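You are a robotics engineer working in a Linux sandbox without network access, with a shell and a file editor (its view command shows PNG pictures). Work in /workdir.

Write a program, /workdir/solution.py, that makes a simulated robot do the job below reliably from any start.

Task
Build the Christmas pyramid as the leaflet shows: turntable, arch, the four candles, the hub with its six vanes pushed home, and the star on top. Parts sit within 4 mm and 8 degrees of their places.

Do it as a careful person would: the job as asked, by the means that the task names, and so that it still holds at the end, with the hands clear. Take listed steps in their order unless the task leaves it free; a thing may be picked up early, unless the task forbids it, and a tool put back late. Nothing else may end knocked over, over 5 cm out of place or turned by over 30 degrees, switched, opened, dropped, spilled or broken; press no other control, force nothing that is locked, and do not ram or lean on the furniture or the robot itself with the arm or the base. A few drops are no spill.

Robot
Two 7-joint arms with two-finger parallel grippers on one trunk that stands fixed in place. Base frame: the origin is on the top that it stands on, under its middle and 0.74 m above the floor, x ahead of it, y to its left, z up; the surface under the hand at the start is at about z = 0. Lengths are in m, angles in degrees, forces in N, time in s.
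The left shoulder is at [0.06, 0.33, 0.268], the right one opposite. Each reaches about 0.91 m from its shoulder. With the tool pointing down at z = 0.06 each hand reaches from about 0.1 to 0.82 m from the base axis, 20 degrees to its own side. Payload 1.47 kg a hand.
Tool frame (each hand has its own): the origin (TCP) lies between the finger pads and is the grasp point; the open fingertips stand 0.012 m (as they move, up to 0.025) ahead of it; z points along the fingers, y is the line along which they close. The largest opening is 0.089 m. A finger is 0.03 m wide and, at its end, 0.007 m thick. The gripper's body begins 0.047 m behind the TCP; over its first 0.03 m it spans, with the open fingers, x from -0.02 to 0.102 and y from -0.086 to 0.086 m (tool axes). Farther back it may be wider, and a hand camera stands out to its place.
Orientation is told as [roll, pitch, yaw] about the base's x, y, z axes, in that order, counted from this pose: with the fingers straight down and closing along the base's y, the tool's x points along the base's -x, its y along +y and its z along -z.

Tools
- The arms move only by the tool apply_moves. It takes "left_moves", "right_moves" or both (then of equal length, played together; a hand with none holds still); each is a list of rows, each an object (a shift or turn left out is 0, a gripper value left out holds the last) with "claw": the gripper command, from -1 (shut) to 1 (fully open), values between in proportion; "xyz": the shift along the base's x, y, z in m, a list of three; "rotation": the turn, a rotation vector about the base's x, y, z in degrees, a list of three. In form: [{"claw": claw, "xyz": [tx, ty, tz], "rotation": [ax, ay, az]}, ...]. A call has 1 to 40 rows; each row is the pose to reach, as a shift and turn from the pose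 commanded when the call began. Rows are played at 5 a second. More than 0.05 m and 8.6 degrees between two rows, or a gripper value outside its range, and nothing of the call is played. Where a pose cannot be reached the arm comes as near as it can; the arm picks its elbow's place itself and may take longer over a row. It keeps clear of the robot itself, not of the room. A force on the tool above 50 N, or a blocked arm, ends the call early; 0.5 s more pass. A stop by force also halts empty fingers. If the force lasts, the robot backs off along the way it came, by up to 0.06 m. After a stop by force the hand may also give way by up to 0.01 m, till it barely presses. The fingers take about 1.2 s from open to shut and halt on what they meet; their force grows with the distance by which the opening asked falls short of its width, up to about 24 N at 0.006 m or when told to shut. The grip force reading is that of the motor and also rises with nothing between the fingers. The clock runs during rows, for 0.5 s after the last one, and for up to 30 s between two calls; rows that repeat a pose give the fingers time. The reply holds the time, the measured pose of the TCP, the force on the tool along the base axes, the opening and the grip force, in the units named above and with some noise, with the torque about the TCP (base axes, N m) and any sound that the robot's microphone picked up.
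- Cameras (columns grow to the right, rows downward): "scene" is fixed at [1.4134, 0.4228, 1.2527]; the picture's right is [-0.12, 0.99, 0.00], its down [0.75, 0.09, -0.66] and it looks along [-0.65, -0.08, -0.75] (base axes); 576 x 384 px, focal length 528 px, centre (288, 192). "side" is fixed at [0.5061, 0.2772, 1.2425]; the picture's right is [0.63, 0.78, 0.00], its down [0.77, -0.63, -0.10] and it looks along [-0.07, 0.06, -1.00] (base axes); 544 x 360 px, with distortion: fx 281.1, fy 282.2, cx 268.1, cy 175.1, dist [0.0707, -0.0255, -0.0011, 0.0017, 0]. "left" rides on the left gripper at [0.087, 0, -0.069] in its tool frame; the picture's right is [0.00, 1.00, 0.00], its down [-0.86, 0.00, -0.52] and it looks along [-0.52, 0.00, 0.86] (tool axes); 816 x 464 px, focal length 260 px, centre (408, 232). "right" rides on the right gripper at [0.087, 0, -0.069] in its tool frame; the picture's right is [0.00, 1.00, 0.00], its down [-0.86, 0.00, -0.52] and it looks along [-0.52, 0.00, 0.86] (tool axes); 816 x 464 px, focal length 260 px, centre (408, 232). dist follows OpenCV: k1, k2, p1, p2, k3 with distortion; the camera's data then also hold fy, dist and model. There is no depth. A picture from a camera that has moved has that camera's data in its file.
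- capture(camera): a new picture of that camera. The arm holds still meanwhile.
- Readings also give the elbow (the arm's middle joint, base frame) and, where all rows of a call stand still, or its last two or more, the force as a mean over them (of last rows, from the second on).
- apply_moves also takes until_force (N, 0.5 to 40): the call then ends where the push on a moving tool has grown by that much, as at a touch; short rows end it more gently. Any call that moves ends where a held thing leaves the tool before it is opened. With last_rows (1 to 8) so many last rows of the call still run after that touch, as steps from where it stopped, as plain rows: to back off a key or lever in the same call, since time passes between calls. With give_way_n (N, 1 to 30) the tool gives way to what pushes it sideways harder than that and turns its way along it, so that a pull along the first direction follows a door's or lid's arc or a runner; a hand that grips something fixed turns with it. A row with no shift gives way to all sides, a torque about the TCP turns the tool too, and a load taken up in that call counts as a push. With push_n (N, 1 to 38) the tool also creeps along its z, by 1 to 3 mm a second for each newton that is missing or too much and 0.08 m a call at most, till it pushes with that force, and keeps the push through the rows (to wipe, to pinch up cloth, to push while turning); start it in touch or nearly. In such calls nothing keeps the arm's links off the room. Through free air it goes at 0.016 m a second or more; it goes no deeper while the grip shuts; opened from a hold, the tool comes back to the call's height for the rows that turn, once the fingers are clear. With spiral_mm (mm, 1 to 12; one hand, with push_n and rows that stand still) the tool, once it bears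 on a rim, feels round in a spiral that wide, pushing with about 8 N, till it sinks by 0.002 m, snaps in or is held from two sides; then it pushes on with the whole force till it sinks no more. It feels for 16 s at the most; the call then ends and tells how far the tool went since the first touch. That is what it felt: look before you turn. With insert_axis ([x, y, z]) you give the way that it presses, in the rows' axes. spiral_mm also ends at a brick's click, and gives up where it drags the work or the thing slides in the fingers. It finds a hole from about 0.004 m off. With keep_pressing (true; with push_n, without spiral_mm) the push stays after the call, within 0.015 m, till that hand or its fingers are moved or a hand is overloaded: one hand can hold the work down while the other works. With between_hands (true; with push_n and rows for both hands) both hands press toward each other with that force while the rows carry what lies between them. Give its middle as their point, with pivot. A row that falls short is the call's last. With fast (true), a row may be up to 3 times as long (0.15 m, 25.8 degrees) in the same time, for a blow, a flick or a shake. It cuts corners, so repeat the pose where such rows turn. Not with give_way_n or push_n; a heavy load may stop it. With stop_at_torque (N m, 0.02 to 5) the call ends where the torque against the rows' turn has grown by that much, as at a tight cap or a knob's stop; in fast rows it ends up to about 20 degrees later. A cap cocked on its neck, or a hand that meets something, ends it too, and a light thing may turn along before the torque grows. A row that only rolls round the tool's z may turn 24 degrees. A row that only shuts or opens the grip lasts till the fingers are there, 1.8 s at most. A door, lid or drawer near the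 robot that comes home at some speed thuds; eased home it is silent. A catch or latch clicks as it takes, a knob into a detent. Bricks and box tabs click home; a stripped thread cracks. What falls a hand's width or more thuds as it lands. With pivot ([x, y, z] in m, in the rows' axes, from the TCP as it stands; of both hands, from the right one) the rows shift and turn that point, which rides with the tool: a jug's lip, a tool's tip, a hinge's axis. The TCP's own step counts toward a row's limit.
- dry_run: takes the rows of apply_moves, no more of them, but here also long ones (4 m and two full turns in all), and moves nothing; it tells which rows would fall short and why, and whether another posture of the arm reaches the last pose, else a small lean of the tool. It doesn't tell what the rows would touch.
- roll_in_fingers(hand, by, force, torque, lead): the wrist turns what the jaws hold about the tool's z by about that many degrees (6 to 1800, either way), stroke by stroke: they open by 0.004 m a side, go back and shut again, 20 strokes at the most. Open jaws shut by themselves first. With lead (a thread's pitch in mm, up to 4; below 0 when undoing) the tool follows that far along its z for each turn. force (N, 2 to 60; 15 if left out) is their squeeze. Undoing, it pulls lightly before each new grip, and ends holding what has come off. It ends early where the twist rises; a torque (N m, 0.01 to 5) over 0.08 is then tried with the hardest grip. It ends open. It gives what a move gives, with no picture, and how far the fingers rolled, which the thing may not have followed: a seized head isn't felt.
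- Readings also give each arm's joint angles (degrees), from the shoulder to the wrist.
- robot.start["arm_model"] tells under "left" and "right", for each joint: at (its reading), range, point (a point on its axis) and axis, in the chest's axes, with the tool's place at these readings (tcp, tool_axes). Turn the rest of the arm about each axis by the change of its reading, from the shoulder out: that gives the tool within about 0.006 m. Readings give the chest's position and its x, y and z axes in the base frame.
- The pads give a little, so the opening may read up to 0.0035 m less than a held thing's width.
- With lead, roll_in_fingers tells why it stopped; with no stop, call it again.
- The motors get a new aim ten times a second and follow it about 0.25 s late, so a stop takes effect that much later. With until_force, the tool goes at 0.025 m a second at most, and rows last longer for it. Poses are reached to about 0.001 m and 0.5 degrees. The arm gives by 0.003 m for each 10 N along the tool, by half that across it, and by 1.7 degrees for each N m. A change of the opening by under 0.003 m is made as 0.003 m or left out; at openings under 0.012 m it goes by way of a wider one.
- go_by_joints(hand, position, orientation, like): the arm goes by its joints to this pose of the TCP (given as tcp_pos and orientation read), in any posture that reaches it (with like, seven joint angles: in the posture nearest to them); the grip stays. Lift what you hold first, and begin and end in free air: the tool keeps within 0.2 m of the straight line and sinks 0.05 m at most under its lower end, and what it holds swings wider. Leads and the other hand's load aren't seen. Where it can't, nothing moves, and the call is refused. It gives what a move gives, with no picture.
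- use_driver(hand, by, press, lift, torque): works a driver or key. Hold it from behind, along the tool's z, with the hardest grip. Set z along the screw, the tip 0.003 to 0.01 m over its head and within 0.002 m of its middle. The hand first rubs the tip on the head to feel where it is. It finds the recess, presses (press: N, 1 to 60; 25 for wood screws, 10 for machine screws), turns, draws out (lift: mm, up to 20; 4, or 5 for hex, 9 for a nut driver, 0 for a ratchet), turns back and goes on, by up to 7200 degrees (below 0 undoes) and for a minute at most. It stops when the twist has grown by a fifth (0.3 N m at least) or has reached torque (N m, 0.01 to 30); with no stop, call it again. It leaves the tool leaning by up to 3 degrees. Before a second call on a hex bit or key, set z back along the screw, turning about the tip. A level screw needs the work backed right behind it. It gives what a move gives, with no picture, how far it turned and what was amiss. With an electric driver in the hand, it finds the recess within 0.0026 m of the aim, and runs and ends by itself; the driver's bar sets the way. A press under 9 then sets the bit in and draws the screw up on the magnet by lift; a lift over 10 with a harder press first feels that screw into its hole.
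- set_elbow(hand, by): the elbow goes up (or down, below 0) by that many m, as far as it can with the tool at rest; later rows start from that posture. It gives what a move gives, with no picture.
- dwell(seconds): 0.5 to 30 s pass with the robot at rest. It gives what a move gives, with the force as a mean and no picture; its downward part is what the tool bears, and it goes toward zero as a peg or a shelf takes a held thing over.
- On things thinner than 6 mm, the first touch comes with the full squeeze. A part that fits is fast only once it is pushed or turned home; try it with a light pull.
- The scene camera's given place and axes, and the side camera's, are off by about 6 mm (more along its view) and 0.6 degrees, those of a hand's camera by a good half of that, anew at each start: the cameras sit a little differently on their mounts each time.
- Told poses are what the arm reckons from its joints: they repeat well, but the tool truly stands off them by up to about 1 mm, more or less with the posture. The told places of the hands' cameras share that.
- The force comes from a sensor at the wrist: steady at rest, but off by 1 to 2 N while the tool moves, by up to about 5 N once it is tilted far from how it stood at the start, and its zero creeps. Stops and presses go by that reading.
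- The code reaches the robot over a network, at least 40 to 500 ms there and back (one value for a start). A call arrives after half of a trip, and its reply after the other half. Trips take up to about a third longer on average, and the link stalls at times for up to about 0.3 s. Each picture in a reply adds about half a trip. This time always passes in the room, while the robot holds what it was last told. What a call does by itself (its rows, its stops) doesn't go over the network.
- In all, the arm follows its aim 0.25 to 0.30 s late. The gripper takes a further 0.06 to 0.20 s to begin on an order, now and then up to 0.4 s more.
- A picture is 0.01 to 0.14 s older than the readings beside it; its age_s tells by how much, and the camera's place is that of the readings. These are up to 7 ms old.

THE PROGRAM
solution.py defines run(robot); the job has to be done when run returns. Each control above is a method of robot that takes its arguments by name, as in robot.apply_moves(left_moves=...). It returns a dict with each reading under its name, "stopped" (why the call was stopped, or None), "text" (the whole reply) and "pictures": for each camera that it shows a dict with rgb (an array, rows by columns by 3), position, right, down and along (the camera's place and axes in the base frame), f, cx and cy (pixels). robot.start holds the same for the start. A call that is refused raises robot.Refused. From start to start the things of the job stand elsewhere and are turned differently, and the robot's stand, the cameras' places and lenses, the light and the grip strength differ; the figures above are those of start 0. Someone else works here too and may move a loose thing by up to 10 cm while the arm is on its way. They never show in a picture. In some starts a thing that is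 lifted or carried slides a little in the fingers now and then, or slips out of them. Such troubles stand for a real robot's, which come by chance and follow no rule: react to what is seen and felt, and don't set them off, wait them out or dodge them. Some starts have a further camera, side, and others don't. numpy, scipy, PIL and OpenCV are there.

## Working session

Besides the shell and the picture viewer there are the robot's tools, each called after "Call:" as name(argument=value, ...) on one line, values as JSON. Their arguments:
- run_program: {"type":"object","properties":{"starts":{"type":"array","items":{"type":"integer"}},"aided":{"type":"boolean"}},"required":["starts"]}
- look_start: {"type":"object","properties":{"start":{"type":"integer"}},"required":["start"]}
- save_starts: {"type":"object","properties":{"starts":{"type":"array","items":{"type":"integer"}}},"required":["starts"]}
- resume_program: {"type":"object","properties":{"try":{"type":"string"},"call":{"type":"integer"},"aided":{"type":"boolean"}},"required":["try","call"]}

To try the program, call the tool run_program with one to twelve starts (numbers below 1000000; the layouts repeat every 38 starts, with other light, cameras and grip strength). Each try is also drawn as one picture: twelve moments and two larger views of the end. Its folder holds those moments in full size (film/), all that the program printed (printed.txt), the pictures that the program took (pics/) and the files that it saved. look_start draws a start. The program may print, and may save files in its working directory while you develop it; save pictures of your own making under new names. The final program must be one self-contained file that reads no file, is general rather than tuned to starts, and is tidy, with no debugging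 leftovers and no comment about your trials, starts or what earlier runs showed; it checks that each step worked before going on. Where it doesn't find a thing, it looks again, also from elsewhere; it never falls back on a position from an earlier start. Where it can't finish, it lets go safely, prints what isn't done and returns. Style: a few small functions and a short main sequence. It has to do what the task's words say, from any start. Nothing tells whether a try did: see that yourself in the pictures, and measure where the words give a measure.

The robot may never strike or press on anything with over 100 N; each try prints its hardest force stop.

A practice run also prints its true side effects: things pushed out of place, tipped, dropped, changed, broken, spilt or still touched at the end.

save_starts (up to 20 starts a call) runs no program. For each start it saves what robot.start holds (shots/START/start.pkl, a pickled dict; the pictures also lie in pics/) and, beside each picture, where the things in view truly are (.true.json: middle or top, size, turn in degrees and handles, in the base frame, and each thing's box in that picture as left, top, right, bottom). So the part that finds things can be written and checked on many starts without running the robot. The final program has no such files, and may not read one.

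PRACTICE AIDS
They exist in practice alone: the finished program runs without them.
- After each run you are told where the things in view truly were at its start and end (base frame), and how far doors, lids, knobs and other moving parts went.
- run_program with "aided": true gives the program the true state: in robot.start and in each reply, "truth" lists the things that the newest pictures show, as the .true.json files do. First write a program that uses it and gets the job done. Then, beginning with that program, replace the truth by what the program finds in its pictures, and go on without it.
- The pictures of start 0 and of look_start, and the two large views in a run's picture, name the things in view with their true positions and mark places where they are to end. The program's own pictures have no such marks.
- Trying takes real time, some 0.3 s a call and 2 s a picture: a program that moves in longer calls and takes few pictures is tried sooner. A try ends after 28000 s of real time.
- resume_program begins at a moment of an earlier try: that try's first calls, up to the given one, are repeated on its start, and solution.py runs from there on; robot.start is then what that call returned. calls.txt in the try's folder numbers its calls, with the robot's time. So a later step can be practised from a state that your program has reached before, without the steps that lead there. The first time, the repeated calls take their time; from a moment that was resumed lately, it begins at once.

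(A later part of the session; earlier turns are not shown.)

```bash
cd /workdir; cat src/3*.py
```

```text
# ---------------------------------------------------------------- sight

DOWN = turn(y=180)
CAMERA = shift(86.8, 0, -69.8) @ turn(y=-31.13) @ turn(z=90)
TABLE_HUE = (-0.28, 0, -0.23)
LEVELS, LOW = (0, 12, 20), 50  # a fallen part lies flat at one of the levels, or askew on what is low


def looking(target, distance, heading, dip):
    """The tool pose whose camera sees the target from that distance, heading and dip."""
    camera = shift(*target) @ turn(z=heading) @ turn(y=90 + dip) @ turn(z=90) @ shift(z=-distance)
    return camera @ inv(CAMERA)


class View:
    """One picture of a hand camera, and the parts of the robot that stood in its way."""

    def __init__(self, picture, mount=CAMERA, gains=1, robot_parts=()):
        told = pose_of_axes(np.multiply(picture["position"], 1000), [picture[k] for k in ("right", "down", "along")])
        self.picture, self.tool, self.mount, self.gains = picture, told @ inv(CAMERA), mount, gains
        self.camera = Frame(self.tool @ mount)
        self.robot_parts = [Frame(part.pose, shape=part.shape) for part in robot_parts]
        self.f, self.centre = picture["f"], np.array([picture["cx"], picture["cy"]]) - 0.5
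        self.size = np.array(np.shape(picture["rgb"])[1::-1])

    @property
    def rgb(self):
        return (np.float32(self.picture["rgb"]) * np.float32(self.gains / 255)).clip(0, 1)

    def lab(self):
        return cv2.cvtColor(self.rgb, cv2.COLOR_RGB2Lab)

    def grain(self):
        """The direction of the edge at each pixel, as a vector at twice its angle."""
        across, down = (cv2.Sobel(self.lab, -1, *order) / 8 for order in ((1, 0), (0, 1)))
        grain = np.dstack([(across ** 2 - down ** 2).sum(2), 2 * (across * down).sum(2)])
        return grain / (norm(grain, axis=2, keepdims=True) + 6)

    def soft_grain(self):
        return softened(self.grain)

    def project(self, points):
        local = apply(inv(self.camera.pose), points)
        return self.f * local[..., :2] / np.maximum(local[..., 2:], 1) + self.centre


def softened(grain):
    return cv2.GaussianBlur(grain, (0, 0), 1.2)


def sample(image, pixels):
    pixels = np.asarray(pixels, np.float32).clip(-9, 9999)
    return cv2.remap(image, pixels[..., 0], pixels[..., 1], cv2.INTER_LINEAR)


def pixels_and_normals(view, T, points, directions):
    pixels = view.project(apply(T, points))
    return pixels, unit(view.project(apply(T, points + directions)) - pixels)[..., ::-1] * (1, -1)


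def outline(view, thing, scene):
    """Points on the thing's visible edges, in its own frame, and the edges' normals in the picture."""
    T, eye = thing.pose, view.camera.pose[:3, 3]
    points, directions = thing.shape.contour(apply(inv(T), [eye])[0], lambda p: view.project(apply(T, p)), 2.5)
    pixels, normals = pixels_and_normals(view, T, points, directions)
    seen = ((pixels > 4) & (pixels < view.size - 5)).all(1)
    for other in [*scene, *view.robot_parts]:
        seen[seen] = other is thing or ~other.hides(eye, apply(T, points[seen]))
    return points[seen], normals[seen]


def outlines(views, things, scene):
    found = [(view, thing, *outline(view, thing, scene)) for view in views for thing in things]
    return [item for item in found if len(item[2]) > 3]


def agreement(grain, pixels, normals):
    """How clearly the picture has an edge of the expected direction at each pixel, from -1 to 1."""
    x, y, found = normals[..., 0], normals[..., 1], sample(grain, pixels)
    return found[..., 0] * (x * x - y * y) + found[..., 1] * 2 * x * y


def evidence(views, things, scene):
    """The agreement of the pictures with each visible point of the things' outlines."""
    return np.hstack([0, *(agreement(view.grain, view.project(apply(thing.pose, points))[None], normals)[0]
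                           for view, thing, points, normals in outlines(views, things, scene))])


def support(views, things, scene):
    """How well the pictures bear out the things' poses; small if too little of them is in view."""
    scores = evidence(views, things, scene)
    return scores.sum() / max(25, len(scores))


def scan(views, things, scene, frame, spans, step=1.5):
    """Moves the frame to the best of a grid of poses: spans gives x, y, z and the turns about them."""
    edges = outlines(views, things, scene)
    if not edges:
        return 0
    T = frame.pose
    lever = max(norm(apply(inv(T) @ thing.pose, points), axis=1).mean() for _, thing, points, _ in edges)
    steps = [step] * 3 + [np.degrees(step / lever)] * 3
    grid = np.array(list(itertools.product(*(np.linspace(-s, s, 2 * int(np.ceil(s / d)) + 1)
                                             for s, d in zip(spans, steps)))))
    moves, score = pose(grid[:, :3], grid[:, 3:]), 0
    for view, thing, points, normals in edges:
        every = 1 + len(points) // 120
        moved = T @ (inv(moves) if frame is view.camera else moves) @ inv(T) @ thing.pose
        match = lambda T: agreement(view.soft_grain, view.project(apply(T, points[::every])), normals[::every]).sum(1)
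        score = score + every * in_batches(match, moved)
    frame.local = frame.local @ moves[np.argmax(score)]
    return score.max() / max(25, sum(len(edge[2]) for edge in edges))


def nearest_edges(view, pixels, normals, reach):
    """The distance along each normal to the picture's nearest clear edge, and a weight for it."""
    steps = np.arange(-reach - 1.5, reach + 1.51, 0.5)
    lines = pixels[:, None] + steps[:, None] * normals[:, None]
    profile = sum(sample(view.lab, lines + k * normals[:, None, ::-1] * (1, -1)) for k in (-1, 0, 1)) / 3
    slope = norm(profile[:, 4:] + profile[:, 3:-1] - profile[:, 1:-3] - profile[:, :-4], axis=2) / 3
    before, peak, after, steps = slope[:, :-2], slope[:, 1:-1], slope[:, 2:], steps[3:-3]
    merit = ((peak >= before) & (peak > after)) * np.sqrt(peak) * np.exp(-(steps / reach) ** 2)
    best = np.arange(len(pixels)), merit.argmax(1)
    offset = steps[best[1]] + (before - after)[best] / 4 / np.minimum((before - 2 * peak + after)[best], -1e-6)
    return offset, (merit[best] > 0) * np.clip((peak[best] - 1) / 4, 0, 1)


def edge_equations(view, thing, points, normals, frames, reach):
    """How the frames' shifts and turns move each outline point across its edge, and how far off it is."""
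    world, camera = apply(thing.pose, points), view.camera.pose
    local = apply(inv(camera), world)
    slope = np.c_[normals, -(normals * local[:, :2]).sum(1) / local[:, 2]] * view.f / local[:, 2:] @ camera[:3, :3].T
    columns = []
    for frame in frames:
        T, sign = frame.pose, thing.rides_on(frame) - view.camera.rides_on(frame)
        columns += [sign * slope @ T[:3, :3], sign * np.radians(np.cross(world - T[:3, 3], slope)) @ T[:3, :3]]
    return np.hstack(columns), *nearest_edges(view, view.project(world), normals, reach)


def fit(views, things, scene, freedom, reaches=(4, 3, 2, 1.5, 1.5)):
    """Fits the things' outlines to the pictures. freedom: {frame: spread of its six coordinates}."""
    spread, total = np.concatenate(list(freedom.values())), 0
    for i, reach in enumerate(reaches):
        if i % 2 == 0:
            edges = outlines(views, things, scene)
        if not edges:
            return
        J, offset, weight = map(np.concatenate, zip(*(edge_equations(*edge, freedom, reach) for edge in edges)))
        J, step = J * spread, np.zeros(len(spread))
        for _ in range(5):
            w = weight / (1 + ((J @ step - offset) / (0.3 * reach)) ** 2)
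            step = np.linalg.solve(J.T * w @ J + np.eye(len(spread)), J.T @ (w * offset) - total)
        total = total + step
        for frame, move in zip(freedom, (step * spread).reshape(-1, 6)):
            frame.local = frame.local @ pose(move[:3], move[3:])


def levels(rgb):
    return np.log(cv2.GaussianBlur(rgb, (0, 0), 0.7) + 0.05).transpose(2, 0, 1)


def white_balance(views):
    """The gains that give the table top, the greenest large area in the views, its proper hue."""
    r, g, b = np.hstack([levels(view.rgb) for view in views])
    table = r - g < np.percentile(r - g, 10)
    return np.exp([hue - np.median((level - g)[table]) for hue, level in zip(TABLE_HUE, (r, g, b))])


def tint(rgb, colour):
    """How surely each pixel has the colour, from 0 to 1."""
    r, g, b = levels(rgb)
    red = r - g - np.maximum(g - b, 0) - 0.2
    pale = np.min([r - b - 0.1, r - g + 0.06, -red], 0)
    lead = {"red": red, "pale": pale, "wood": np.minimum(pale, r - b - 0.25),
            "white": np.min([0.25 - np.abs(r - b), r - g + 0.1, g + 1.4], 0),
            "green": np.minimum(g - r - 0.08, g - b), "fir": np.minimum(g - r - 0.2, g - (r + b) / 2 - 0.35)}[colour]
    return np.clip(lead / 0.08 + 0.5, 0, 1)


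def tops_in(view, scene):
    """An image in which each solid of the scene is painted as the height of its top."""
    tops, things = np.full(view.size[::-1], -9, np.float32), scene + view.robot_parts
    solids = [apply(thing.pose, solid.reshape(-1, 3)) for thing in things for solid in thing.shape.solids]
    for corners in sorted(solids, key=lambda corners: corners[:, 2].max()):
        if corners[:, 2].max() > 0:
            hull = cv2.convexHull(view.project(corners).clip(-9999, 9999).astype(np.int32))
            cv2.fillConvexPoly(tops, hull, corners[:, 2].max())
    return cv2.dilate(tops, np.ones((3, 3)))


def colour_share(views, scene, colour, layer):
    """The share of the views that show the colour at each place of a layer, leaving out what the scene may hide."""
    total = 0
    for view in views:
        shown = np.float32(tops_in(view, scene) < layer[0, 0, 2] - 1)
        total = total + sample(np.dstack([tint(view.rgb, colour) * shown, shown]), view.project(layer))
    return total[..., 0] / (total[..., 1] + 0.7)


def layers(xs, ys, heights):
    z, x, y = np.meshgrid(heights, xs, ys, indexing="ij", copy=False)
    return np.stack([x, y, z], -1, dtype=np.float32)


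def table_outline(views):
    """The corners of the green table top."""
    places = layers(np.arange(-100, 1000, 8), np.arange(-600, 1100, 8), [0])[0]
    green = colour_share(views, [], "green", places) > 0.5
    return cv2.convexHull(places[binary_opening(green, iterations=2), :2].astype(np.float32))[:, 0]


def inset(table, places):
    """How far each place lies inside the table's outline."""
    inward = unit(np.roll(table, -1, 0) - table)[:, ::-1] * (-1, 1)
    depths = (np.asarray(places)[..., :2] @ normal - corner @ normal for corner, normal in zip(table, inward))
    return functools.reduce(np.minimum, depths)


def guesses(views, scene, table, shape, rest):
    """Likely places on the table for a shape that rests so: where its colour fills it and ends beside it."""
    period, colours = LOOKS[shape]
    step, heights = np.clip(shape.radius / 30, 2, 6), np.add(list(colours), rest[2, 3])
    places = layers(*(np.arange(c.min() - shape.radius, c.max() + shape.radius, step) for c in table.T), heights)
    across = step * np.arange(-(shape.radius // step) - 5, shape.radius // step + 6)
    probes = layers(across, across, heights)
    share = np.float32([colour_share(views, scene, colour, layer) for colour, layer in zip(colours.values(), places)])
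    stride = int(np.ceil(np.radians(period / 12) * shape.radius / step / 3))
    yaws = np.arange(0, period, period / 12 / stride)
    scores = np.zeros((len(yaws), *share.shape[1:]), np.float32)
    for score, yaw in zip(scores, yaws):
        gap = shape.distance(apply(inv(turn(z=yaw) @ rest), probes.reshape(-1, 3))).reshape(probes.shape[:3]) / step
        inside, beside = (m / m.sum((1, 2), keepdims=True).clip(1) for m in (gap < 0.3, (gap > 1.5) & (gap < 4.5)))
        for layer, kernel in zip(share, inside - beside):
            score += cv2.filter2D(layer, -1, kernel, borderType=cv2.BORDER_CONSTANT) / len(share)
    best = scores.max(0) * (inset(table, places[0]) > -shape.radius ** 2 / 500)
    peaks = np.argwhere((best == maximum_filter(best, 9)) & (best > max(0.1, 0.7 * best.max())))
    return [shift(*places[0, i, j, :2]) @ turn(z=yaws[k])
            for i, j in sorted(peaks, key=lambda peak: -best[tuple(peak)])[:4]
            for k in range(scores[:, i, j].argmax() % stride, len(yaws), stride) if scores[k, i, j] > 0.85 * best[i, j]]


def on_table(view, table):
    """Which pixels look at the table rather than past it."""
    pixels = (np.dstack(np.indices(view.size)).transpose(1, 0, 2) - view.centre) / view.f
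    eye, rays = view.camera.pose[:3, 3], np.insert(pixels, 2, 1, 2) @ view.camera.pose[:3, :3].T
    return inset(table, eye - rays * eye[2] / rays[..., 2:]) > 6


def unexplained(view, scene, table, shape):
    """The view without what the scene and the floor account for. Its hints speak for or against the shape's colour."""
    known = np.uint8(tops_in(view, scene) > LOW)
    free = on_table(view, table) & (known == 0)
    alike = tops_in(view, [thing for thing in scene if (thing.shape in RED) == (shape in RED)]) > 0
    for _, thing, points, _ in outlines([view], scene, scene):
        for pixel in view.project(apply(thing.pose, points)).round().astype(int):
            cv2.circle(known, pixel, 2, 1, -1)
    view, grain = copy.copy(view), view.grain * (known == 0)[..., None]
    view.grain, view.soft_grain = grain, softened(grain) * free[..., None]
    view.hints = np.float32(free * (np.where(alike, 1.25, 2) * tint(view.rgb, "red" if shape in RED else "pale") - 1))
    return view


def votes(views, points):
    return sum(sample(view.hints, view.project(points)) for view in views)


def likeness(views, shape, poses):
    """How well the shape's colour and edges show at each pose, less a cost for sinking in or hovering."""
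    lowest = apply(poses, shape.points[::1 + len(shape.points) // 60])[..., 2].min(1)
    score = 0.5 * votes(views, apply(poses, shape.inner)).mean(1) - 0.05 * np.abs(lowest - lowest.clip(-2, LOW))
    for view in views:
        side = (apply(inv(poses), view.camera.pose[None, :3, 3])[:, 0] @ AROUND.T).argmax(1)
        score += agreement(view.soft_grain, *pixels_and_normals(view, poses, *shape.contours[:, side])).mean(1)
    return score


def distinct(poses, size):
    """The first of the poses in each cell of a grid over places and turns."""
    return poses[np.sort(one_per_cell(np.c_[poses[:, :3, 3], 30 * poses[:, :3, 2], 15 * abs(poses[:, :3, 1])], size))]


def fallen_guesses(views, table, shape):
    """Likely poses of a fallen part: random ones where its colour shows, bred to fit the views ever better."""
    grid = layers(*(np.arange(c.min(), c.max(), 5) for c in table.T), np.arange(3, 2 * shape.radius + 20, 8))
    odds = np.ravel([votes(views, layer).clip(0) ** 2 + 1e-6 for layer in grid])
    poses = []
    for anchor in shape.inner:
        places = RANDOM.choice(grid.reshape(-1, 3), 30000, p=odds / odds.sum())
        drawn = pose(places, Rotation.random(len(places), RANDOM).as_rotvec(degrees=True)) @ shift(*-anchor)
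        filled = in_batches(lambda poses: votes(views, apply(poses, shape.inner)).mean(1), drawn)
        poses += list(drawn[filled.argsort()[-2000:]])
    poses, centre = np.array(poses), shift(*shape.centre)
    for spread in np.geomspace(6, 0.7, 16):
        ranking = np.argsort(-in_batches(functools.partial(likeness, views, shape), poses))
        best = distinct(poses[ranking] @ centre, 10)[:int(300 * spread)]
        moves = 0.4 * spread * RANDOM.standard_t(2, (8 * len(best), 6))
        varied = best.repeat(8, 0) @ pose(moves[:, :3], moves[:, 3:] * 120 / shape.radius)
        poses = np.vstack([best, varied]) @ inv(centre)
    return distinct(best, 16)[:8] @ inv(centre)


def rested(T, shape):
    """The pose with the lowest face of the shape's hull set flat on the table."""
    faces, centre = ConvexHull(apply(T, shape.points)).equations[:, :3], shift(*apply(T, [shape.centre])[0])
    T = centre @ turn(*np.degrees(np.cross(UP, faces[faces[:, 2].argmin()]))) @ inv(centre) @ T
    return shift(z=-apply(T, shape.points)[:, 2].min()) @ T
```

```bash
cd /workdir; cat src/4*.py
```

```text
# ---------------------------------------------------------------- arms

OPEN = 89
HOME = np.array([0, -30, 0, 118, 0, 92, 0])

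# Balls (link, x, y, z, radius) that cover an arm as it stands straight up from its shoulder.
ARM = np.array([
    (0, 0, 45, 0, 58), (1, 0, -65, 0, 58), (1, 0, -55, 90, 55), (1, 0, 0, 160, 54), (2, 0, 0, 235, 50),
    (2, 52, -5, 293, 54), (3, 52, 70, 293, 50), (3, 15, 75, 340, 48), (3, -22, 75, 385, 50), (3, -25, 5, 395, 48),
    (3, -25, 0, 450, 46), (4, -25, 0, 505, 46), (4, -25, 52, 570, 42), (4, -25, 64, 635, 44), (5, -25, -10, 635, 46),
    (5, -101, 0, 635, 46), (5, -101, 0, 700, 46)])
SHOULDER = 3  # so many of the balls are the shoulder
ELBOW_ROOM = 20  # the robot itself keeps about this much more round an arm's links


class Linkage:
    """The kinematics of one arm, for many postures at a time."""

    def __init__(self, start, name):
        model = start["arm_model"][name]
        chest = pose_of_axes(np.multiply(start["chest position"], 1000), start["chest axes"])
        self.zero, (self.low, self.high) = np.array(model["at"]), np.array(model["range"], float).T
        self.low[1], self.low[3], self.high[5] = -100, 27, 166  # short of lying back, stretching and folding right up
        self.low[6], self.high[6] = -166, 166
        self.points = apply(chest, np.multiply(model["point"], 1000))
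        self.axes = unit(np.array(model["axis"]) @ chest[:3, :3].T)
        self.tool = chest @ pose_of_axes(np.multiply(model["tcp"], 1000), model["tool_axes"])
        self.screws = np.zeros((7, 4, 4))
        self.screws[:, :3, :3] = np.cross(np.eye(3), self.axes[:, None])
        self.screws[:, :3, 3] = np.cross(self.points, self.axes)
        self.balls = apply(inv(self.links(np.zeros(7))[0, ARM[:, 0]]), self.points[0] + ARM[:, None, 1:4])

    def links(self, postures):
        """How each posture moves each link."""
        angle = np.radians(np.atleast_2d(postures) - self.zero)[..., None, None]
        T = np.eye(4) + np.sin(angle) * self.screws + (1 - np.cos(angle)) * (self.screws @ self.screws)
        for i in range(1, 7):
            T[:, i] = T[:, i - 1] @ T[:, i]
        return T

    def forward(self, postures):
        return self.links(postures)[:, 6] @ self.tool

    def inverse(self, goal, postures):
        """Postures near the given ones for the tool pose, and which of them reach it."""
        postures, barred = np.array(postures, float, ndmin=2), False
        for _ in range(30):
            links = self.links(postures)
            tool, joints = links[:, 6] @ self.tool, apply(links, self.points[:, None])[:, :, 0]
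            axes = (links[..., :3, :3] @ self.axes[..., None])[..., 0]
            error = np.c_[(goal - tool)[:, :3, 3] / 300, np.radians(turn_of(goal @ inv(tool)))]
            reached = norm(error, axis=1) < 1e-3
            if reached.all():
                break
            J = np.dstack([np.cross(axes, tool[:, None, :3, 3] - joints) / 300, axes]) * np.where(barred, 0.1, 1)
            step = np.degrees(J @ np.linalg.solve(J.mT @ J + 1e-3 * np.eye(6), error[..., None]))[..., 0]
            wanted = postures + step / np.maximum(1, np.abs(step).max(1, keepdims=True) / 30)
            postures = wanted.clip(self.low + 6, self.high - 6)
            barred = (postures != wanted)[..., None]
        return postures, reached

    def seeds(self, goal):
        """Postures from which the inverse finds the different ways to reach the goal."""
        bearing = bearing_of(goal[:3, 3] - self.points[0]) * self.axes[0, 2]
        return np.array([(bearing - swing, 0, swing, 100, roll, 80, wrist)
                         for swing in (-60, 0, 60) for roll in (-80, 0, 80) for wrist in (-120, 0, 120)])

    def strain(self, postures):
        """A cost for twisted postures, a straight arm and joints near their limits."""
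        room = np.minimum(postures - self.low, self.high - postures)
        return 0.5 * np.abs(postures[:, 2]) + 0.2 * np.abs(postures[:, 4]) + 3 * np.maximum(25 - room, 0).sum(1)


def tip_ahead(width):
    """How far the fingertips stand ahead of the TCP at this opening."""
    return np.sqrt(55 ** 2 - (width / 2 - 8.9) ** 2) - 30.1


def fingers_shape(width):
    tip = tip_ahead(width)
    pad = mirrored([(15.3, tip - 37), (15.3, tip - 1.4), (13.9, tip)])
    shape = Shape([*(plate(pad, 6.8, (width / 2 + 3.9) * i) for i in SIDES),
                   *(box(18, 5.6, tip - 37, tip - 10, 0, (width / 2 + 10.1) * i) for i in SIDES)])
    shape.sharp[:] = False
    return shape


def gripper_shape(width):
    """The knuckles and the housing, a little oversized."""
    tip = tip_ahead(width)
    knuckles = [[oblong(36, 20, tip - 24, 0, (width / 2 + 10) * i), oblong(36, 50, -60, 0, (width / 4 + 35) * i)]
                for i in SIDES]
    return Shape([*knuckles, [oblong(58, 102, -47), oblong(76, 102, -70), oblong(76, 102, -200)]])


def gripper_balls(width):
    """Balls (x, y, z, radius) that cover the gripper and its camera."""
    tip, half = tip_ahead(width), width / 2
    side = [*((x, half + 3.5, tip - 5, 5) for x in (-10.5, 0, 10.5)),
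            *((x, half + 4.5, tip - z, 7) for x in (-8, 8) for z in (16, 29)), (0, half + 9, tip - 19, 9),
            (0, half + 9, tip - 38, 15), (0, half / 2 + 30, -38, 19), (0, half / 2 + 36, -60, 24),
            (0, 22, -75, 31), (0, 16, -100, 38), (0, 10, -130, 40)]
    middle = [(-38, 0, -100, 22), (-38, 0, -125, 22), (86, 0, -70, 24), (74, 0, -105, 14), (56, 0, -132, 16)]
    return np.array(middle + [(x, y * i, z, r) for x, y, z, r in side for i in SIDES])


def crowding(gaps):
    """A cost for the gaps between a posture's balls and their surroundings."""
    return (np.maximum(25 - gaps, 0) ** 2 / 50 + 100 * np.maximum(3 - gaps, 0)).sum(-1)


class Hand:
    """One arm with its gripper and camera."""

    def __init__(self, cell, name, parking):
        self.cell, self.name, self.linkage = cell, name, Linkage(cell.robot.start, name)
        self.parked = np.r_[parking, HOME[1:]]
        self.mount, self.gains, self.opening, self.shunned = CAMERA, 1, OPEN, []
        self.held = self.origin = self.anchored = None
        self.tool = Frame()
        self.grip, self.fingers, self.housing = (Frame(parent=self.tool) for _ in range(3))
        self.read(cell.robot.start)

    def read(self, reply):
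        reading = lambda key: np.array(reply[f"{self.name}_{key}"])
        orientation = Rotation.from_euler("xyz", reading("orientation"), degrees=True).as_rotvec(degrees=True)
        self.tool.local = pose(reading("tcp_pos") * 1000, orientation) @ DOWN
        self.posture, self.width = reading("joint angles"), np.clip(reading("width") * 1000, 0, OPEN)
        self.load = -reading("force")[2]
        self.fingers.shape, self.housing.shape = fingers_shape(self.width - 2), gripper_shape(self.width)
        return reply

    @property
    def other(self):
        return next(hand for hand in self.cell.hands if hand is not self)

    @property
    def waiting(self):
        """The posture in which this arm waits while the other one works."""
        return self.posture if self.anchored else self.parked

    def look(self):
        picture = self.cell.robot.capture(camera=self.name)["pictures"][self.name]
        grippers = [part for hand in self.cell.hands for part in (hand.fingers, hand.housing)]
        view = View(picture, self.mount, self.gains, grippers)
        self.tool.local = view.tool
        return view

    def calibrate(self, views):
        """Finds the camera's colour cast, and how it sits, from the open fingers: they stay dark in all views."""
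        view = View({**views[0].picture, "rgb": np.max([view.picture["rgb"] for view in views], 0)})
        fingers = [Frame(view.tool, shape=fingers_shape(self.width))]
        scan([view], fingers, [], view.camera, (12, 12, 24, 0, 0, 0), 1.2)
        fit([view], fingers, [], {view.camera: (5, 5, 5, 0.15, 0.15, 0.15)}, (2, 1.5, 1.5))
        self.mount, self.gains = inv(view.tool) @ view.camera.pose, white_balance(views)
        return [View(view.picture, self.mount, self.gains, view.robot_parts) for view in views]

    def balls(self, postures, width=None):
        """Centres and radii of balls that cover the arm, the gripper and what it holds."""
        links = self.linkage.links(postures)
        carried = gripper_balls(self.width if width is None else width)
        if self.held and width is None:
            points = apply(inv(self.tool.pose) @ self.held.pose, self.held.shape.points)
            points = points[one_per_cell(points, 12)]
            carried = np.vstack([carried, np.c_[points, np.full(len(points), 4)]])
        arm = apply(links[:, ARM[:, 0]], self.linkage.balls)[:, :, 0]
        return np.hstack([arm, apply(links[:, 6] @ self.linkage.tool, carried[:, :3])]), np.r_[ARM[:, 4], carried[:, 3]]

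    def gaps(self, postures, width=None, beside=None):
        """The distance from each ball of each posture to the nearest thing, the room or the other arm."""
        centres, radii = self.balls(postures, width)
        others, other_radii = self.other.balls(self.other.posture if beside is None else beside)
        wider = lambda radii: radii + ELBOW_ROOM * (np.arange(len(radii)) < len(ARM))
        points = centres[:, SHOULDER:].reshape(-1, 3)
        to_arm = np.min([(cdist(points, each) - wider(other_radii)).min(1) for each in others], 0)
        return np.minimum(self.cell.distance(points, self.tool).reshape(len(centres), -1) - radii[SHOULDER:],
                          to_arm.reshape(len(centres), -1) - wider(radii)[SHOULDER:])

    def plan(self, poses, margin=0, **options):
        """The cost and the posture in which to begin a straight run through the poses."""
        postures, reached = self.linkage.inverse(poses[0], [self.posture, *self.linkage.seeds(poses[0])])
        if not reached.any():
            return np.inf, None
        first = postures = postures[reached]
        cost = 0.1 * np.abs(first - self.posture).max(1) + 60 * (poses[0][2, 0] < -0.5)
        cost += sum(200 * (np.abs(first - posture)[:, :6].max(1) < 12) for posture in self.shunned)
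        for goal in poses:
            postures, reached = self.linkage.inverse(goal, postures)
            gaps = self.gaps(postures, **options)
            effort = (crowding(gaps) + self.linkage.strain(postures)) / len(poses)
            cost += np.where(reached & (gaps.min(1) > margin), effort, np.inf)
        return cost.min(), first[cost.argmin()]

    def leg_cost(self, start, end):
        """A cost for the straight way in joint space: best clear of all things, with a load low and over the table."""
        postures = np.linspace(start, end, 3 + int(np.abs(end - start).max() / 3))
        gaps, tool = self.gaps(postures), self.linkage.forward(postures)[:, :3, 3]
        centres, radii = self.balls(postures)
        low = (centres[..., 2] - radii < self.cell.unknown_height)[1:, SHOULDER:]
        blind = (norm(np.diff(centres[:, SHOULDER:, :2], axis=0), axis=2) * low).max(1).sum()
        sag = min(tool[0, 2], tool[-1, 2]) - tool[:, 2].min()
        swing = norm(tool - np.linspace(tool[0], tool[-1], len(tool)), axis=1).max()
        barred = (gaps < np.minimum(gaps[0], gaps[-1]).clip(None, 4) - 2).any() or sag > 40 or swing > 170
        exposed = self.held and max(0, tool[:, 2].max() - 400) + 5 * max(0, 50 - inset(self.cell.table, tool).min())
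        return np.inf if barred else 3 * crowding(gaps - 5).sum() + 30 * blind + (exposed or 0)

    def route(self, goal, refused):
        """Postures that lead from the present one to the goal, over the top of the things, if any do."""
        stops = [self.posture, goal]
        for posture in stops[:2]:
            tool = self.linkage.forward(posture)[0]
            for raised in (shift(z=70) @ tool, shift(z=150) @ tool, shift(z=260) @ tool, tool @ shift(z=-70)):
                stops += [p for p, reached in zip(*self.linkage.inverse(raised, posture)) if reached]
        for share in (0, 0.5, 1):
            between = (1 - share) * self.posture + share * goal
            folded = np.r_[between[0] + between[2], HOME[1:6], between[6]]
            stops += [folded, (between + folded) / 2]
        detours = np.tile(stops, (3, 1)) + np.random.default_rng(0).normal(0, 20, (3 * len(stops), 7))
        detours = detours.clip(self.linkage.low + 10, self.linkage.high - 10)
        detours = detours[self.gaps(detours).min(1) > 25]
        stops, tolls = [*stops, *detours], [40] * len(stops) + [150] * len(detours)
        cost, checked = cdist(stops, stops, "chebyshev") + tolls, set()
        while True:
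            total, previous = dijkstra(cost, indices=0, return_predecessors=True)
            if np.isinf(total[1]):
                return []
            path = [1]
            while path[0] != 0:
                path.insert(0, previous[path[0]])
            legs = set(zip(path, path[1:])) - checked
            if not legs:
                return [stops[i] for i in path[1:]]
            for i, j in legs:
                barred = any(np.abs(np.r_[stops[i], stops[j]] - leg).max() < 8 for leg in refused)
                cost[i, j] += np.inf if barred else self.leg_cost(stops[i], stops[j])
            checked |= legs

    def leg(self, posture, halvings=2):
        """Goes straight by the joints to the posture, in halves if the robot won't do it in one."""
        tool = self.linkage.forward(posture)[0]
        orientation = Rotation.from_matrix((tool @ DOWN)[:3, :3]).as_euler("xyz", degrees=True)
        try:
            if self.command("go_by_joints", hand=self.name, position=list(tool[:3, 3] / 1000),
                            orientation=list(orientation), like=list(posture)):
                raise NoWay(f"the {self.name} arm was stopped on its way")
        except self.cell.robot.Refused:
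            if not halvings:
                raise
            for stop in ((self.posture + posture) / 2, posture):
                self.leg(stop, halvings - 1)

    def travel(self, goal):
        """Goes to the posture, keeping clear of everything. If it can't, that posture is shunned."""
        refused = []
        while len(refused) < 4 and (postures := self.route(goal, refused)):
            try:
                for posture in postures:
                    self.leg(posture)
                return
            except self.cell.robot.Refused:
                refused.append(np.r_[self.posture, posture])
        self.shunned.append(goal)
        raise NoWay(f"the {self.name} arm finds no way")

    def go(self, *poses, **options):
        """Travels to the first pose, in a posture that suits the others too."""
        cost, posture = self.plan(poses, **options)
        if np.isinf(cost):
            raise NoWay(f"the {self.name} hand can't get there")
        self.travel(posture)

    def park(self):
        """Folds the arm away over its own side of the table, unless it steadies the work."""
        if not self.anchored and np.abs(self.posture - self.parked)[:6].max() > 8:
            self.travel(np.r_[self.parked[:6], np.clip(self.posture[6], -120, 120)])

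    def command(self, tool, **arguments):
        reply = getattr(self.cell.robot, tool)(**arguments)
        for hand in self.cell.hands:
            hand.read(reply)
        for hand in self.cell.hands:
            if hand.held and (hand.width < 1 or f"({hand.name} hand): the held thing left" in str(reply["stopped"])):
                part, hand.held, hand.anchored = hand.held, None, None
                raise Missing(part, "slipped out of the fingers")
        return reply["stopped"]

    def move(self, goal, step=5, force=5, pressing=False):
        """Brings the held part, or else the tool, straight to the goal, by so many mm a row.

        It presses with that force all the way, or else stops on meeting it and tells so.
        Turns too small for the arm to follow are left out.
        """
        now = (self.held or self.tool).pose
        way, turning, pivot = (goal - now)[:3, 3], turn_of(goal @ inv(now)), (now - self.tool.pose)[:3, 3]
        turning *= norm(turning) > 0.8
        count = int(min(38, max(norm(way) / step, norm(turning) / 6))) + 1
        rows = [{"xyz": list(way * i / count / 1000), "rotation": list(turning * i / count)}
                for i in [*range(1, count + 1), count]]
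        arguments = {f"{self.name}_moves": rows, "push_n" if pressing else "until_force": force}
        return self.command("apply_moves", pivot=list(pivot / 1000), **arguments)

    def jaws(self, width):
        if abs(width - self.width) > 1:
            self.command("apply_moves", **{f"{self.name}_moves": [{"claw": 2 * width / OPEN - 1}]})
```

```bash
cd /workdir; cat src/5*.py
```

```text
# ---------------------------------------------------------------- knowing where the things are

SURVEY = {"left": [(450, 400, -10), (480, 340, -100), (330, 250, -170), (470, 330, -260)],
          "right": [(400, 40, 100), (300, -80, 140), (320, -30, -160)]}
TALLEST, NOWHERE = 270, -9999
SEEN = 0.3

# How far a fit may shift and turn a thing on the table, in its seat or in the fingers, and a camera.
FLAT, SLIDE, TUMBLE = (3, 3, 0.1, 0.01, 0.01, 3), (2, 2, 0.7, 0.2, 0.2, 2), (3, 3, 3, 4, 4, 4)
PLAY, SINK, SLIP = (0.4, 0.4, 0.4, 1.5, 1.5, 2), (0.4, 0.4, 3, 1.5, 1.5, 2), (1, 0.15, 0.7, 0.5, 2, 0.8)
OWN_CAMERA, OTHER_CAMERA = (0.1, 0.1, 0.1, 0.05, 0.05, 0.05), (2, 2, 2, 0.3, 0.3, 0.3)


def settle(frame, candidates, score):
    """Gives the frame the best of the candidate poses; the score may also refine them."""
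    scored = []
    for frame.local in candidates:
        scored.append((score(), len(scored), frame.local))
    frame.local = max(scored)[2]
    return max(scored)[0]


def flattened(spot):
    """Sets a spot flat on the table."""
    spot.local = shift(*spot.local[:2, 3]) @ turn(z=yaw_of(spot.local))
    return spot


def is_lost(thing):
    return thing.pose[2, 3] < NOWHERE / 2


def is_home(T):
    """Whether a part with this pose in its socket is all the way in."""
    return norm(T[:3, 3]) < 2.5 and tilt_of(T) < 6


class Cell:
    """The robot and the things around it. A thing's parent is its spot on the table, a socket or a grip."""

    def __init__(self, robot):
        loose = {shape: Frame(parent=Frame(shift(z=NOWHERE)), shape=shape) for shape in LOOKS}
        self.homes, self.seats = (
            {shape: [Frame(place, loose[holder]) for place in places] for shape, (holder, places) in sockets.items()}
            for sockets in (HOMES, SEATS))
        housed = [Frame(parent=home, shape=shape) for shape, homes in self.homes.items() for home in homes]
        self.things, self.base = [Frame(shape=TRUNK), *loose.values(), *housed], loose[BASE]
        self.robot, self.attempts = robot, Counter()
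        self.hands = self.left, self.right = Hand(self, "left", -35), Hand(self, "right", -10)

    def riders(self, frame):
        return [thing for thing in self.things if thing.rides_on(frame)]

    def carrier(self, part):
        return next((hand for hand in self.hands if hand.held is part), None)

    def open_to(self, part, sockets):
        """The socket that the part is halfway into, or else the empty ones."""
        return [s for s in sockets if part.rides_on(s)] or [s for s in sockets if not self.riders(s)]

    def sockets_for(self, part):
        sockets = self.homes.get(part.shape, []) + self.seats[part.shape]
        return [socket for socket in sockets if self.riders(socket) in ([], self.riders(part))]

    def to_do(self, shape):
        return [part for part in self.things if part.shape is shape and part.parent not in self.seats[shape]]

    @property
    def loose(self):
        """The things that stand on the table by themselves."""
        return [thing for thing in self.things[1:] if len(thing.chain) == 2]

    @property
    def unknown_height(self):
        """The things that are lost may stand anywhere up to this height."""
        return min(TALLEST, max(is_lost(thing) * (2 * thing.shape.radius + LOW) for thing in self.things))

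    def lose(self, thing):
        """Takes the thing out of the scene till it is found again, and notes only where to look first."""
        thing.parent, thing.local = Frame(shift(*thing.pose[:2, 3], NOWHERE)), np.eye(4)

    def distance(self, points, carrier=None):
        """Each point's distance from the table, the walls and all things but those that the carrier has."""
        gaps = np.minimum(points[:, 2], (points @ WALLS[:, :3].T + WALLS[:, 3]).min(1))
        for thing in self.things:
            if not thing.rides_on(carrier):
                local = apply(inv(thing.pose), points)
                near = norm(local - thing.shape.centre, axis=1) < thing.shape.radius + 90
                gaps[near] = np.minimum(gaps[near], thing.shape.distance(local[near]))
        return gaps

    def survey(self):
        """Looks over the table from above, calibrates the cameras and finds the things."""
        views = []
        for hand in self.hands:
            views += hand.calibrate([hand.look(), *self.views_from((hand, *place) for place in SURVEY[hand.name])])
        self.table = table_outline(views)
        for thing in self.loose:
            self.search(thing, views, upright=True)

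    def views_from(self, places):
        """Views from those of the places that can be reached high above all things."""
        for hand, x, y, yaw in places:
            with contextlib.suppress(NoWay):
                hand.other.park()
                hand.go(shift(x, y, TALLEST + 50) @ turn(z=yaw) @ DOWN, margin=25, width=OPEN)
                hand.jaws(OPEN)
                yield hand.look()

    def views_around(self, thing):
        """Views of the thing's last known place from all sides, and then of the whole table."""
        site = thing.pose[:2, 3]
        way = {hand: site - hand.linkage.points[0, :2] for hand in self.hands if not hand.held}
        hands = sorted(way, key=lambda hand: norm(way[hand]))
        yaws = lambda hand: bearing_of(way[hand]) + np.arange(45, 360, 90)
        near = [(hand, *(site - 60 * turn(z=yaw)[:2, 0]), yaw) for hand in hands for yaw in yaws(hand)]
        far = [(hand, x, y, yaw + flip) for flip in (0, 180) for hand in hands for x, y, yaw in SURVEY[hand.name]]
        return self.views_from(near + far)

    def standing(self, thing, views, scene):
        """Puts the thing, with all that it carries, where it may stand on the table."""
        group, shape, spot = self.riders(thing), thing.shape, Frame()
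        step, period = np.clip(shape.radius / 30, 2, 6), LOOKS[shape][0]
        match = lambda: scan(views, group, self.things, spot, (2 * step, 2 * step, 0, 0, 0, period / 24), 0.75 * step)
        for thing.local in [shift(z=height) for height in ((0, 12) if shape in KINDS else (0,))]:
            thing.parent = spot = Frame()
            if places := guesses(views, scene, self.table, shape, thing.local):
                settle(spot, places, match)
                scan(views, group, self.things, spot, (shape.radius / 2, 0, 0, 0, 0, 0))
                fit(views, group, self.things, {spot: FLAT})
                turned = [spot.local @ turn(z=yaw) for yaw in range(0, 360, period)]
                settle(spot, turned, lambda: support(views, group, self.things))
                yield

    def socketed(self, part, views):
        """Puts the part in each socket that it may be in."""
        group, kind = self.riders(part), KINDS[part.shape]
        spins = [shift(z=kind.depth / 2) @ turn(z=spin) for spin in range(0, 360, kind.seat_turn)]
        spans = 0, 0, kind.depth / 2, 0, 0, kind.seat_turn % 180 / 2
        for part.parent in self.sockets_for(part):
            settle(part, spins, lambda: scan(views, group, self.things, part, spans))
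            scan(views, group, self.things, part, (0, 0, kind.depth, 6, 4, 0), 2)
            fit(views, group, self.things, {part: PLAY})
            if not is_home(part.local):
                part.attach(Frame(parent=part.parent))
            yield

    def lying(self, part, views):
        """Puts the part in each place where it may have fallen, and flat on what is below if that fits as well."""
        group, sockets = self.riders(part), self.sockets_for(part)
        room = lambda T: self.distance(apply(T, part.shape.points), part)
        for guess in fallen_guesses(views, self.table, part.shape):
            part.parent = spot = Frame(shift(*apply(guess, [part.shape.centre])[0]))
            part.local = inv(spot.pose) @ guess
            fit(views, group, self.things, {spot: TUMBLE})
            best, askew = evidence(views, group, self.things).sum(), part.pose
            flats = [shift(z=height) @ rested(askew, part.shape) for height in LEVELS]
            part.local = inv(flattened(spot).pose) @ max(flats, key=lambda T: room(T).min() > -2)
            scan(views, group, self.things, spot, (12, 12, 0, 0, 0, 4))
            fit(views, group, self.things, {spot: FLAT})
            if evidence(views, group, self.things).sum() < 0.9 * best:
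                part.local = inv(spot.pose) @ askew
            part.attach(next((socket for socket in sockets if is_home(inv(socket.pose) @ part.pose)), spot))
            gaps, lowest = room(shift(z=3) @ part.pose), apply(part.pose, part.shape.points)[:, 2].min()
            if -12 < gaps.min() < 8 and np.percentile(gaps, 30) > -1 and lowest > -5:
                yield

    def align(self, views):
        """Makes the views agree with one another on the things that are known."""
        known = [thing for thing in self.loose if not is_lost(thing)]
        for view in views:
            view.camera.local = view.tool @ view.mount
        freedom = {view.camera: OTHER_CAMERA for view in views} | {flattened(thing.parent): FLAT for thing in known}
        fit(views, [rider for thing in known for rider in self.riders(thing)], self.things, freedom)

    def find(self, thing, views, upright):
        """Places a lost thing where the views show it best, rather in a socket than beside it. Tells if they do."""
        self.align(views)
        scene, found = [other for other in self.things if not is_lost(other)], [(0, 0, thing.parent, thing.local)]
        placings = self.standing(thing, views, scene) if thing.shape in LOOKS else ()
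        needed = SEEN
        if thing.shape in KINDS and not upright:
            views = [unexplained(view, scene, self.table, thing.shape) for view in views]
            needed += 0.6 / len(views)
            placings = itertools.chain(placings, self.socketed(thing, views), self.lying(thing, views))
        for _ in placings:
            scores = evidence(views, self.riders(thing), self.things)
            print('      maybe', apply(thing.pose, [thing.shape.centre])[0], round(tilt_of(thing.pose)), len(scores), round(scores.mean(), 2)) if not upright and scores.mean() > .15 else 0  # DEV
            merit = scores.sum() - needed * max(len(scores), 40)
            found.append((merit * (1.5 if thing.holder else 1), len(found), thing.parent, thing.local))
        merit, _, thing.parent, thing.local = max(found)
        print('find', NAMES[thing.shape], thing.pose[:3, 3], round(yaw_of(thing.pose), 1), round(merit), len(views))  # DEV
        if not upright: report(self, views, [thing])  # DEV
        return merit > 0

    def search(self, thing, views=(), upright=False):
        """Finds a lost thing in the views, or in more of them from elsewhere. Returns the views."""
        views, more = list(views), self.views_around(thing)
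        while not (views and self.find(thing, views, upright)):
            if not (fresh := list(itertools.islice(more, 4))):
                raise Hopeless(f"the {NAMES[thing.shape]} is not to be seen")
            views += fresh
        return views

    def watch(self, hand, goal):
        """Brings the other hand's camera to the side of the held part, clear of its way to the goal."""
        foot, other = hand.held.pose[:3, 3], hand.other
        beside = [hand.posture, hand.linkage.inverse(goal, hand.posture)[0][0]]
        options = []
        for heading, dip in itertools.product(yaw_of(hand.tool.pose @ turn(z=90)) + np.arange(0, 360, 30), (20, 40)):
            tool = looking(foot, 290, heading, dip)
            eye = (tool @ CAMERA)[:3, 3]
            hidden = any(thing.hides(eye, foot[None]) for thing in self.things if thing is not hand.held)
            cost, posture = other.plan([tool], beside=beside)
            askew = abs(unit(foot - eye) @ np.cross(hand.tool.pose[:3, 1], UP))
            options.append((cost + 150 * hidden + 150 * askew + dip, len(options), posture))
        for cost, _, posture in sorted(options)[:3]:
            print('   watch', round(min(cost, 9999)), _)  # DEV
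            with contextlib.suppress(NoWay):
                return np.isinf(cost) or other.travel(posture)

    def track(self, views, things, freedom, searches):
        """Fits the things to the views; each of the searches, {frame: spans}, is kept if it fits better."""
        fit(views, things, self.things, freedom)
        for frame, spans in searches.items():
            moved = [thing for thing in things if thing.rides_on(frame)]
            before, kept = evidence(views, moved, self.things).sum(), [each.local for each in freedom]
            scan(views, moved, self.things, frame, spans)
            fit(views, things, self.things, freedom)
            if evidence(views, moved, self.things).sum() < 1.08 * before + 4:
                for each, local in zip(freedom, kept):
                    each.local = local

    def check(self, hands, thing, also=(), freedom=(), searches=()):
        """Looks at a thing and at what it stands on, and corrects their poses. Returns the views."""
        views = [hand.look() for hand in hands]
        *carried, root = thing.stack
        spot, on_table = root.parent, root in self.loose
        if on_table:
            flattened(spot)
        freedom = {spot: SLIDE if on_table else OTHER_CAMERA[:3] + PLAY[3:], **dict.fromkeys(carried, PLAY),
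                   **dict(zip((view.camera for view in views), (OWN_CAMERA, OTHER_CAMERA))), **dict(freedom)}
        things = list(dict.fromkeys([*thing.stack, *self.riders(thing), *also]))
        self.track(views, things, freedom, {spot: (6, 6, 0, 0, 0, 4), **dict(searches)})
        report(self, views, [*thing.stack, *also])  # DEV
        for each in (root, thing):
            if support(views, [each], self.things) < 0.7 * SEEN:
                raise Missing(each)
        return views

    def glance(self, views, things):
        """Notices if one of the things, though in plain view, is not there."""
        for thing in things:
            if len(evidence(views, [thing], self.things)) > 80:
                kept = thing.local
                scan(views, [thing], self.things, thing, (4, 4, 0, 0, 0, 0))
                shown, thing.local = support(views, [thing], self.things), kept
                print('      glance', NAMES[thing.shape], round(shown, 2)) if shown < .4 else 0  # DEV
                if shown < SEEN / 2:
                    raise Missing(thing)
```

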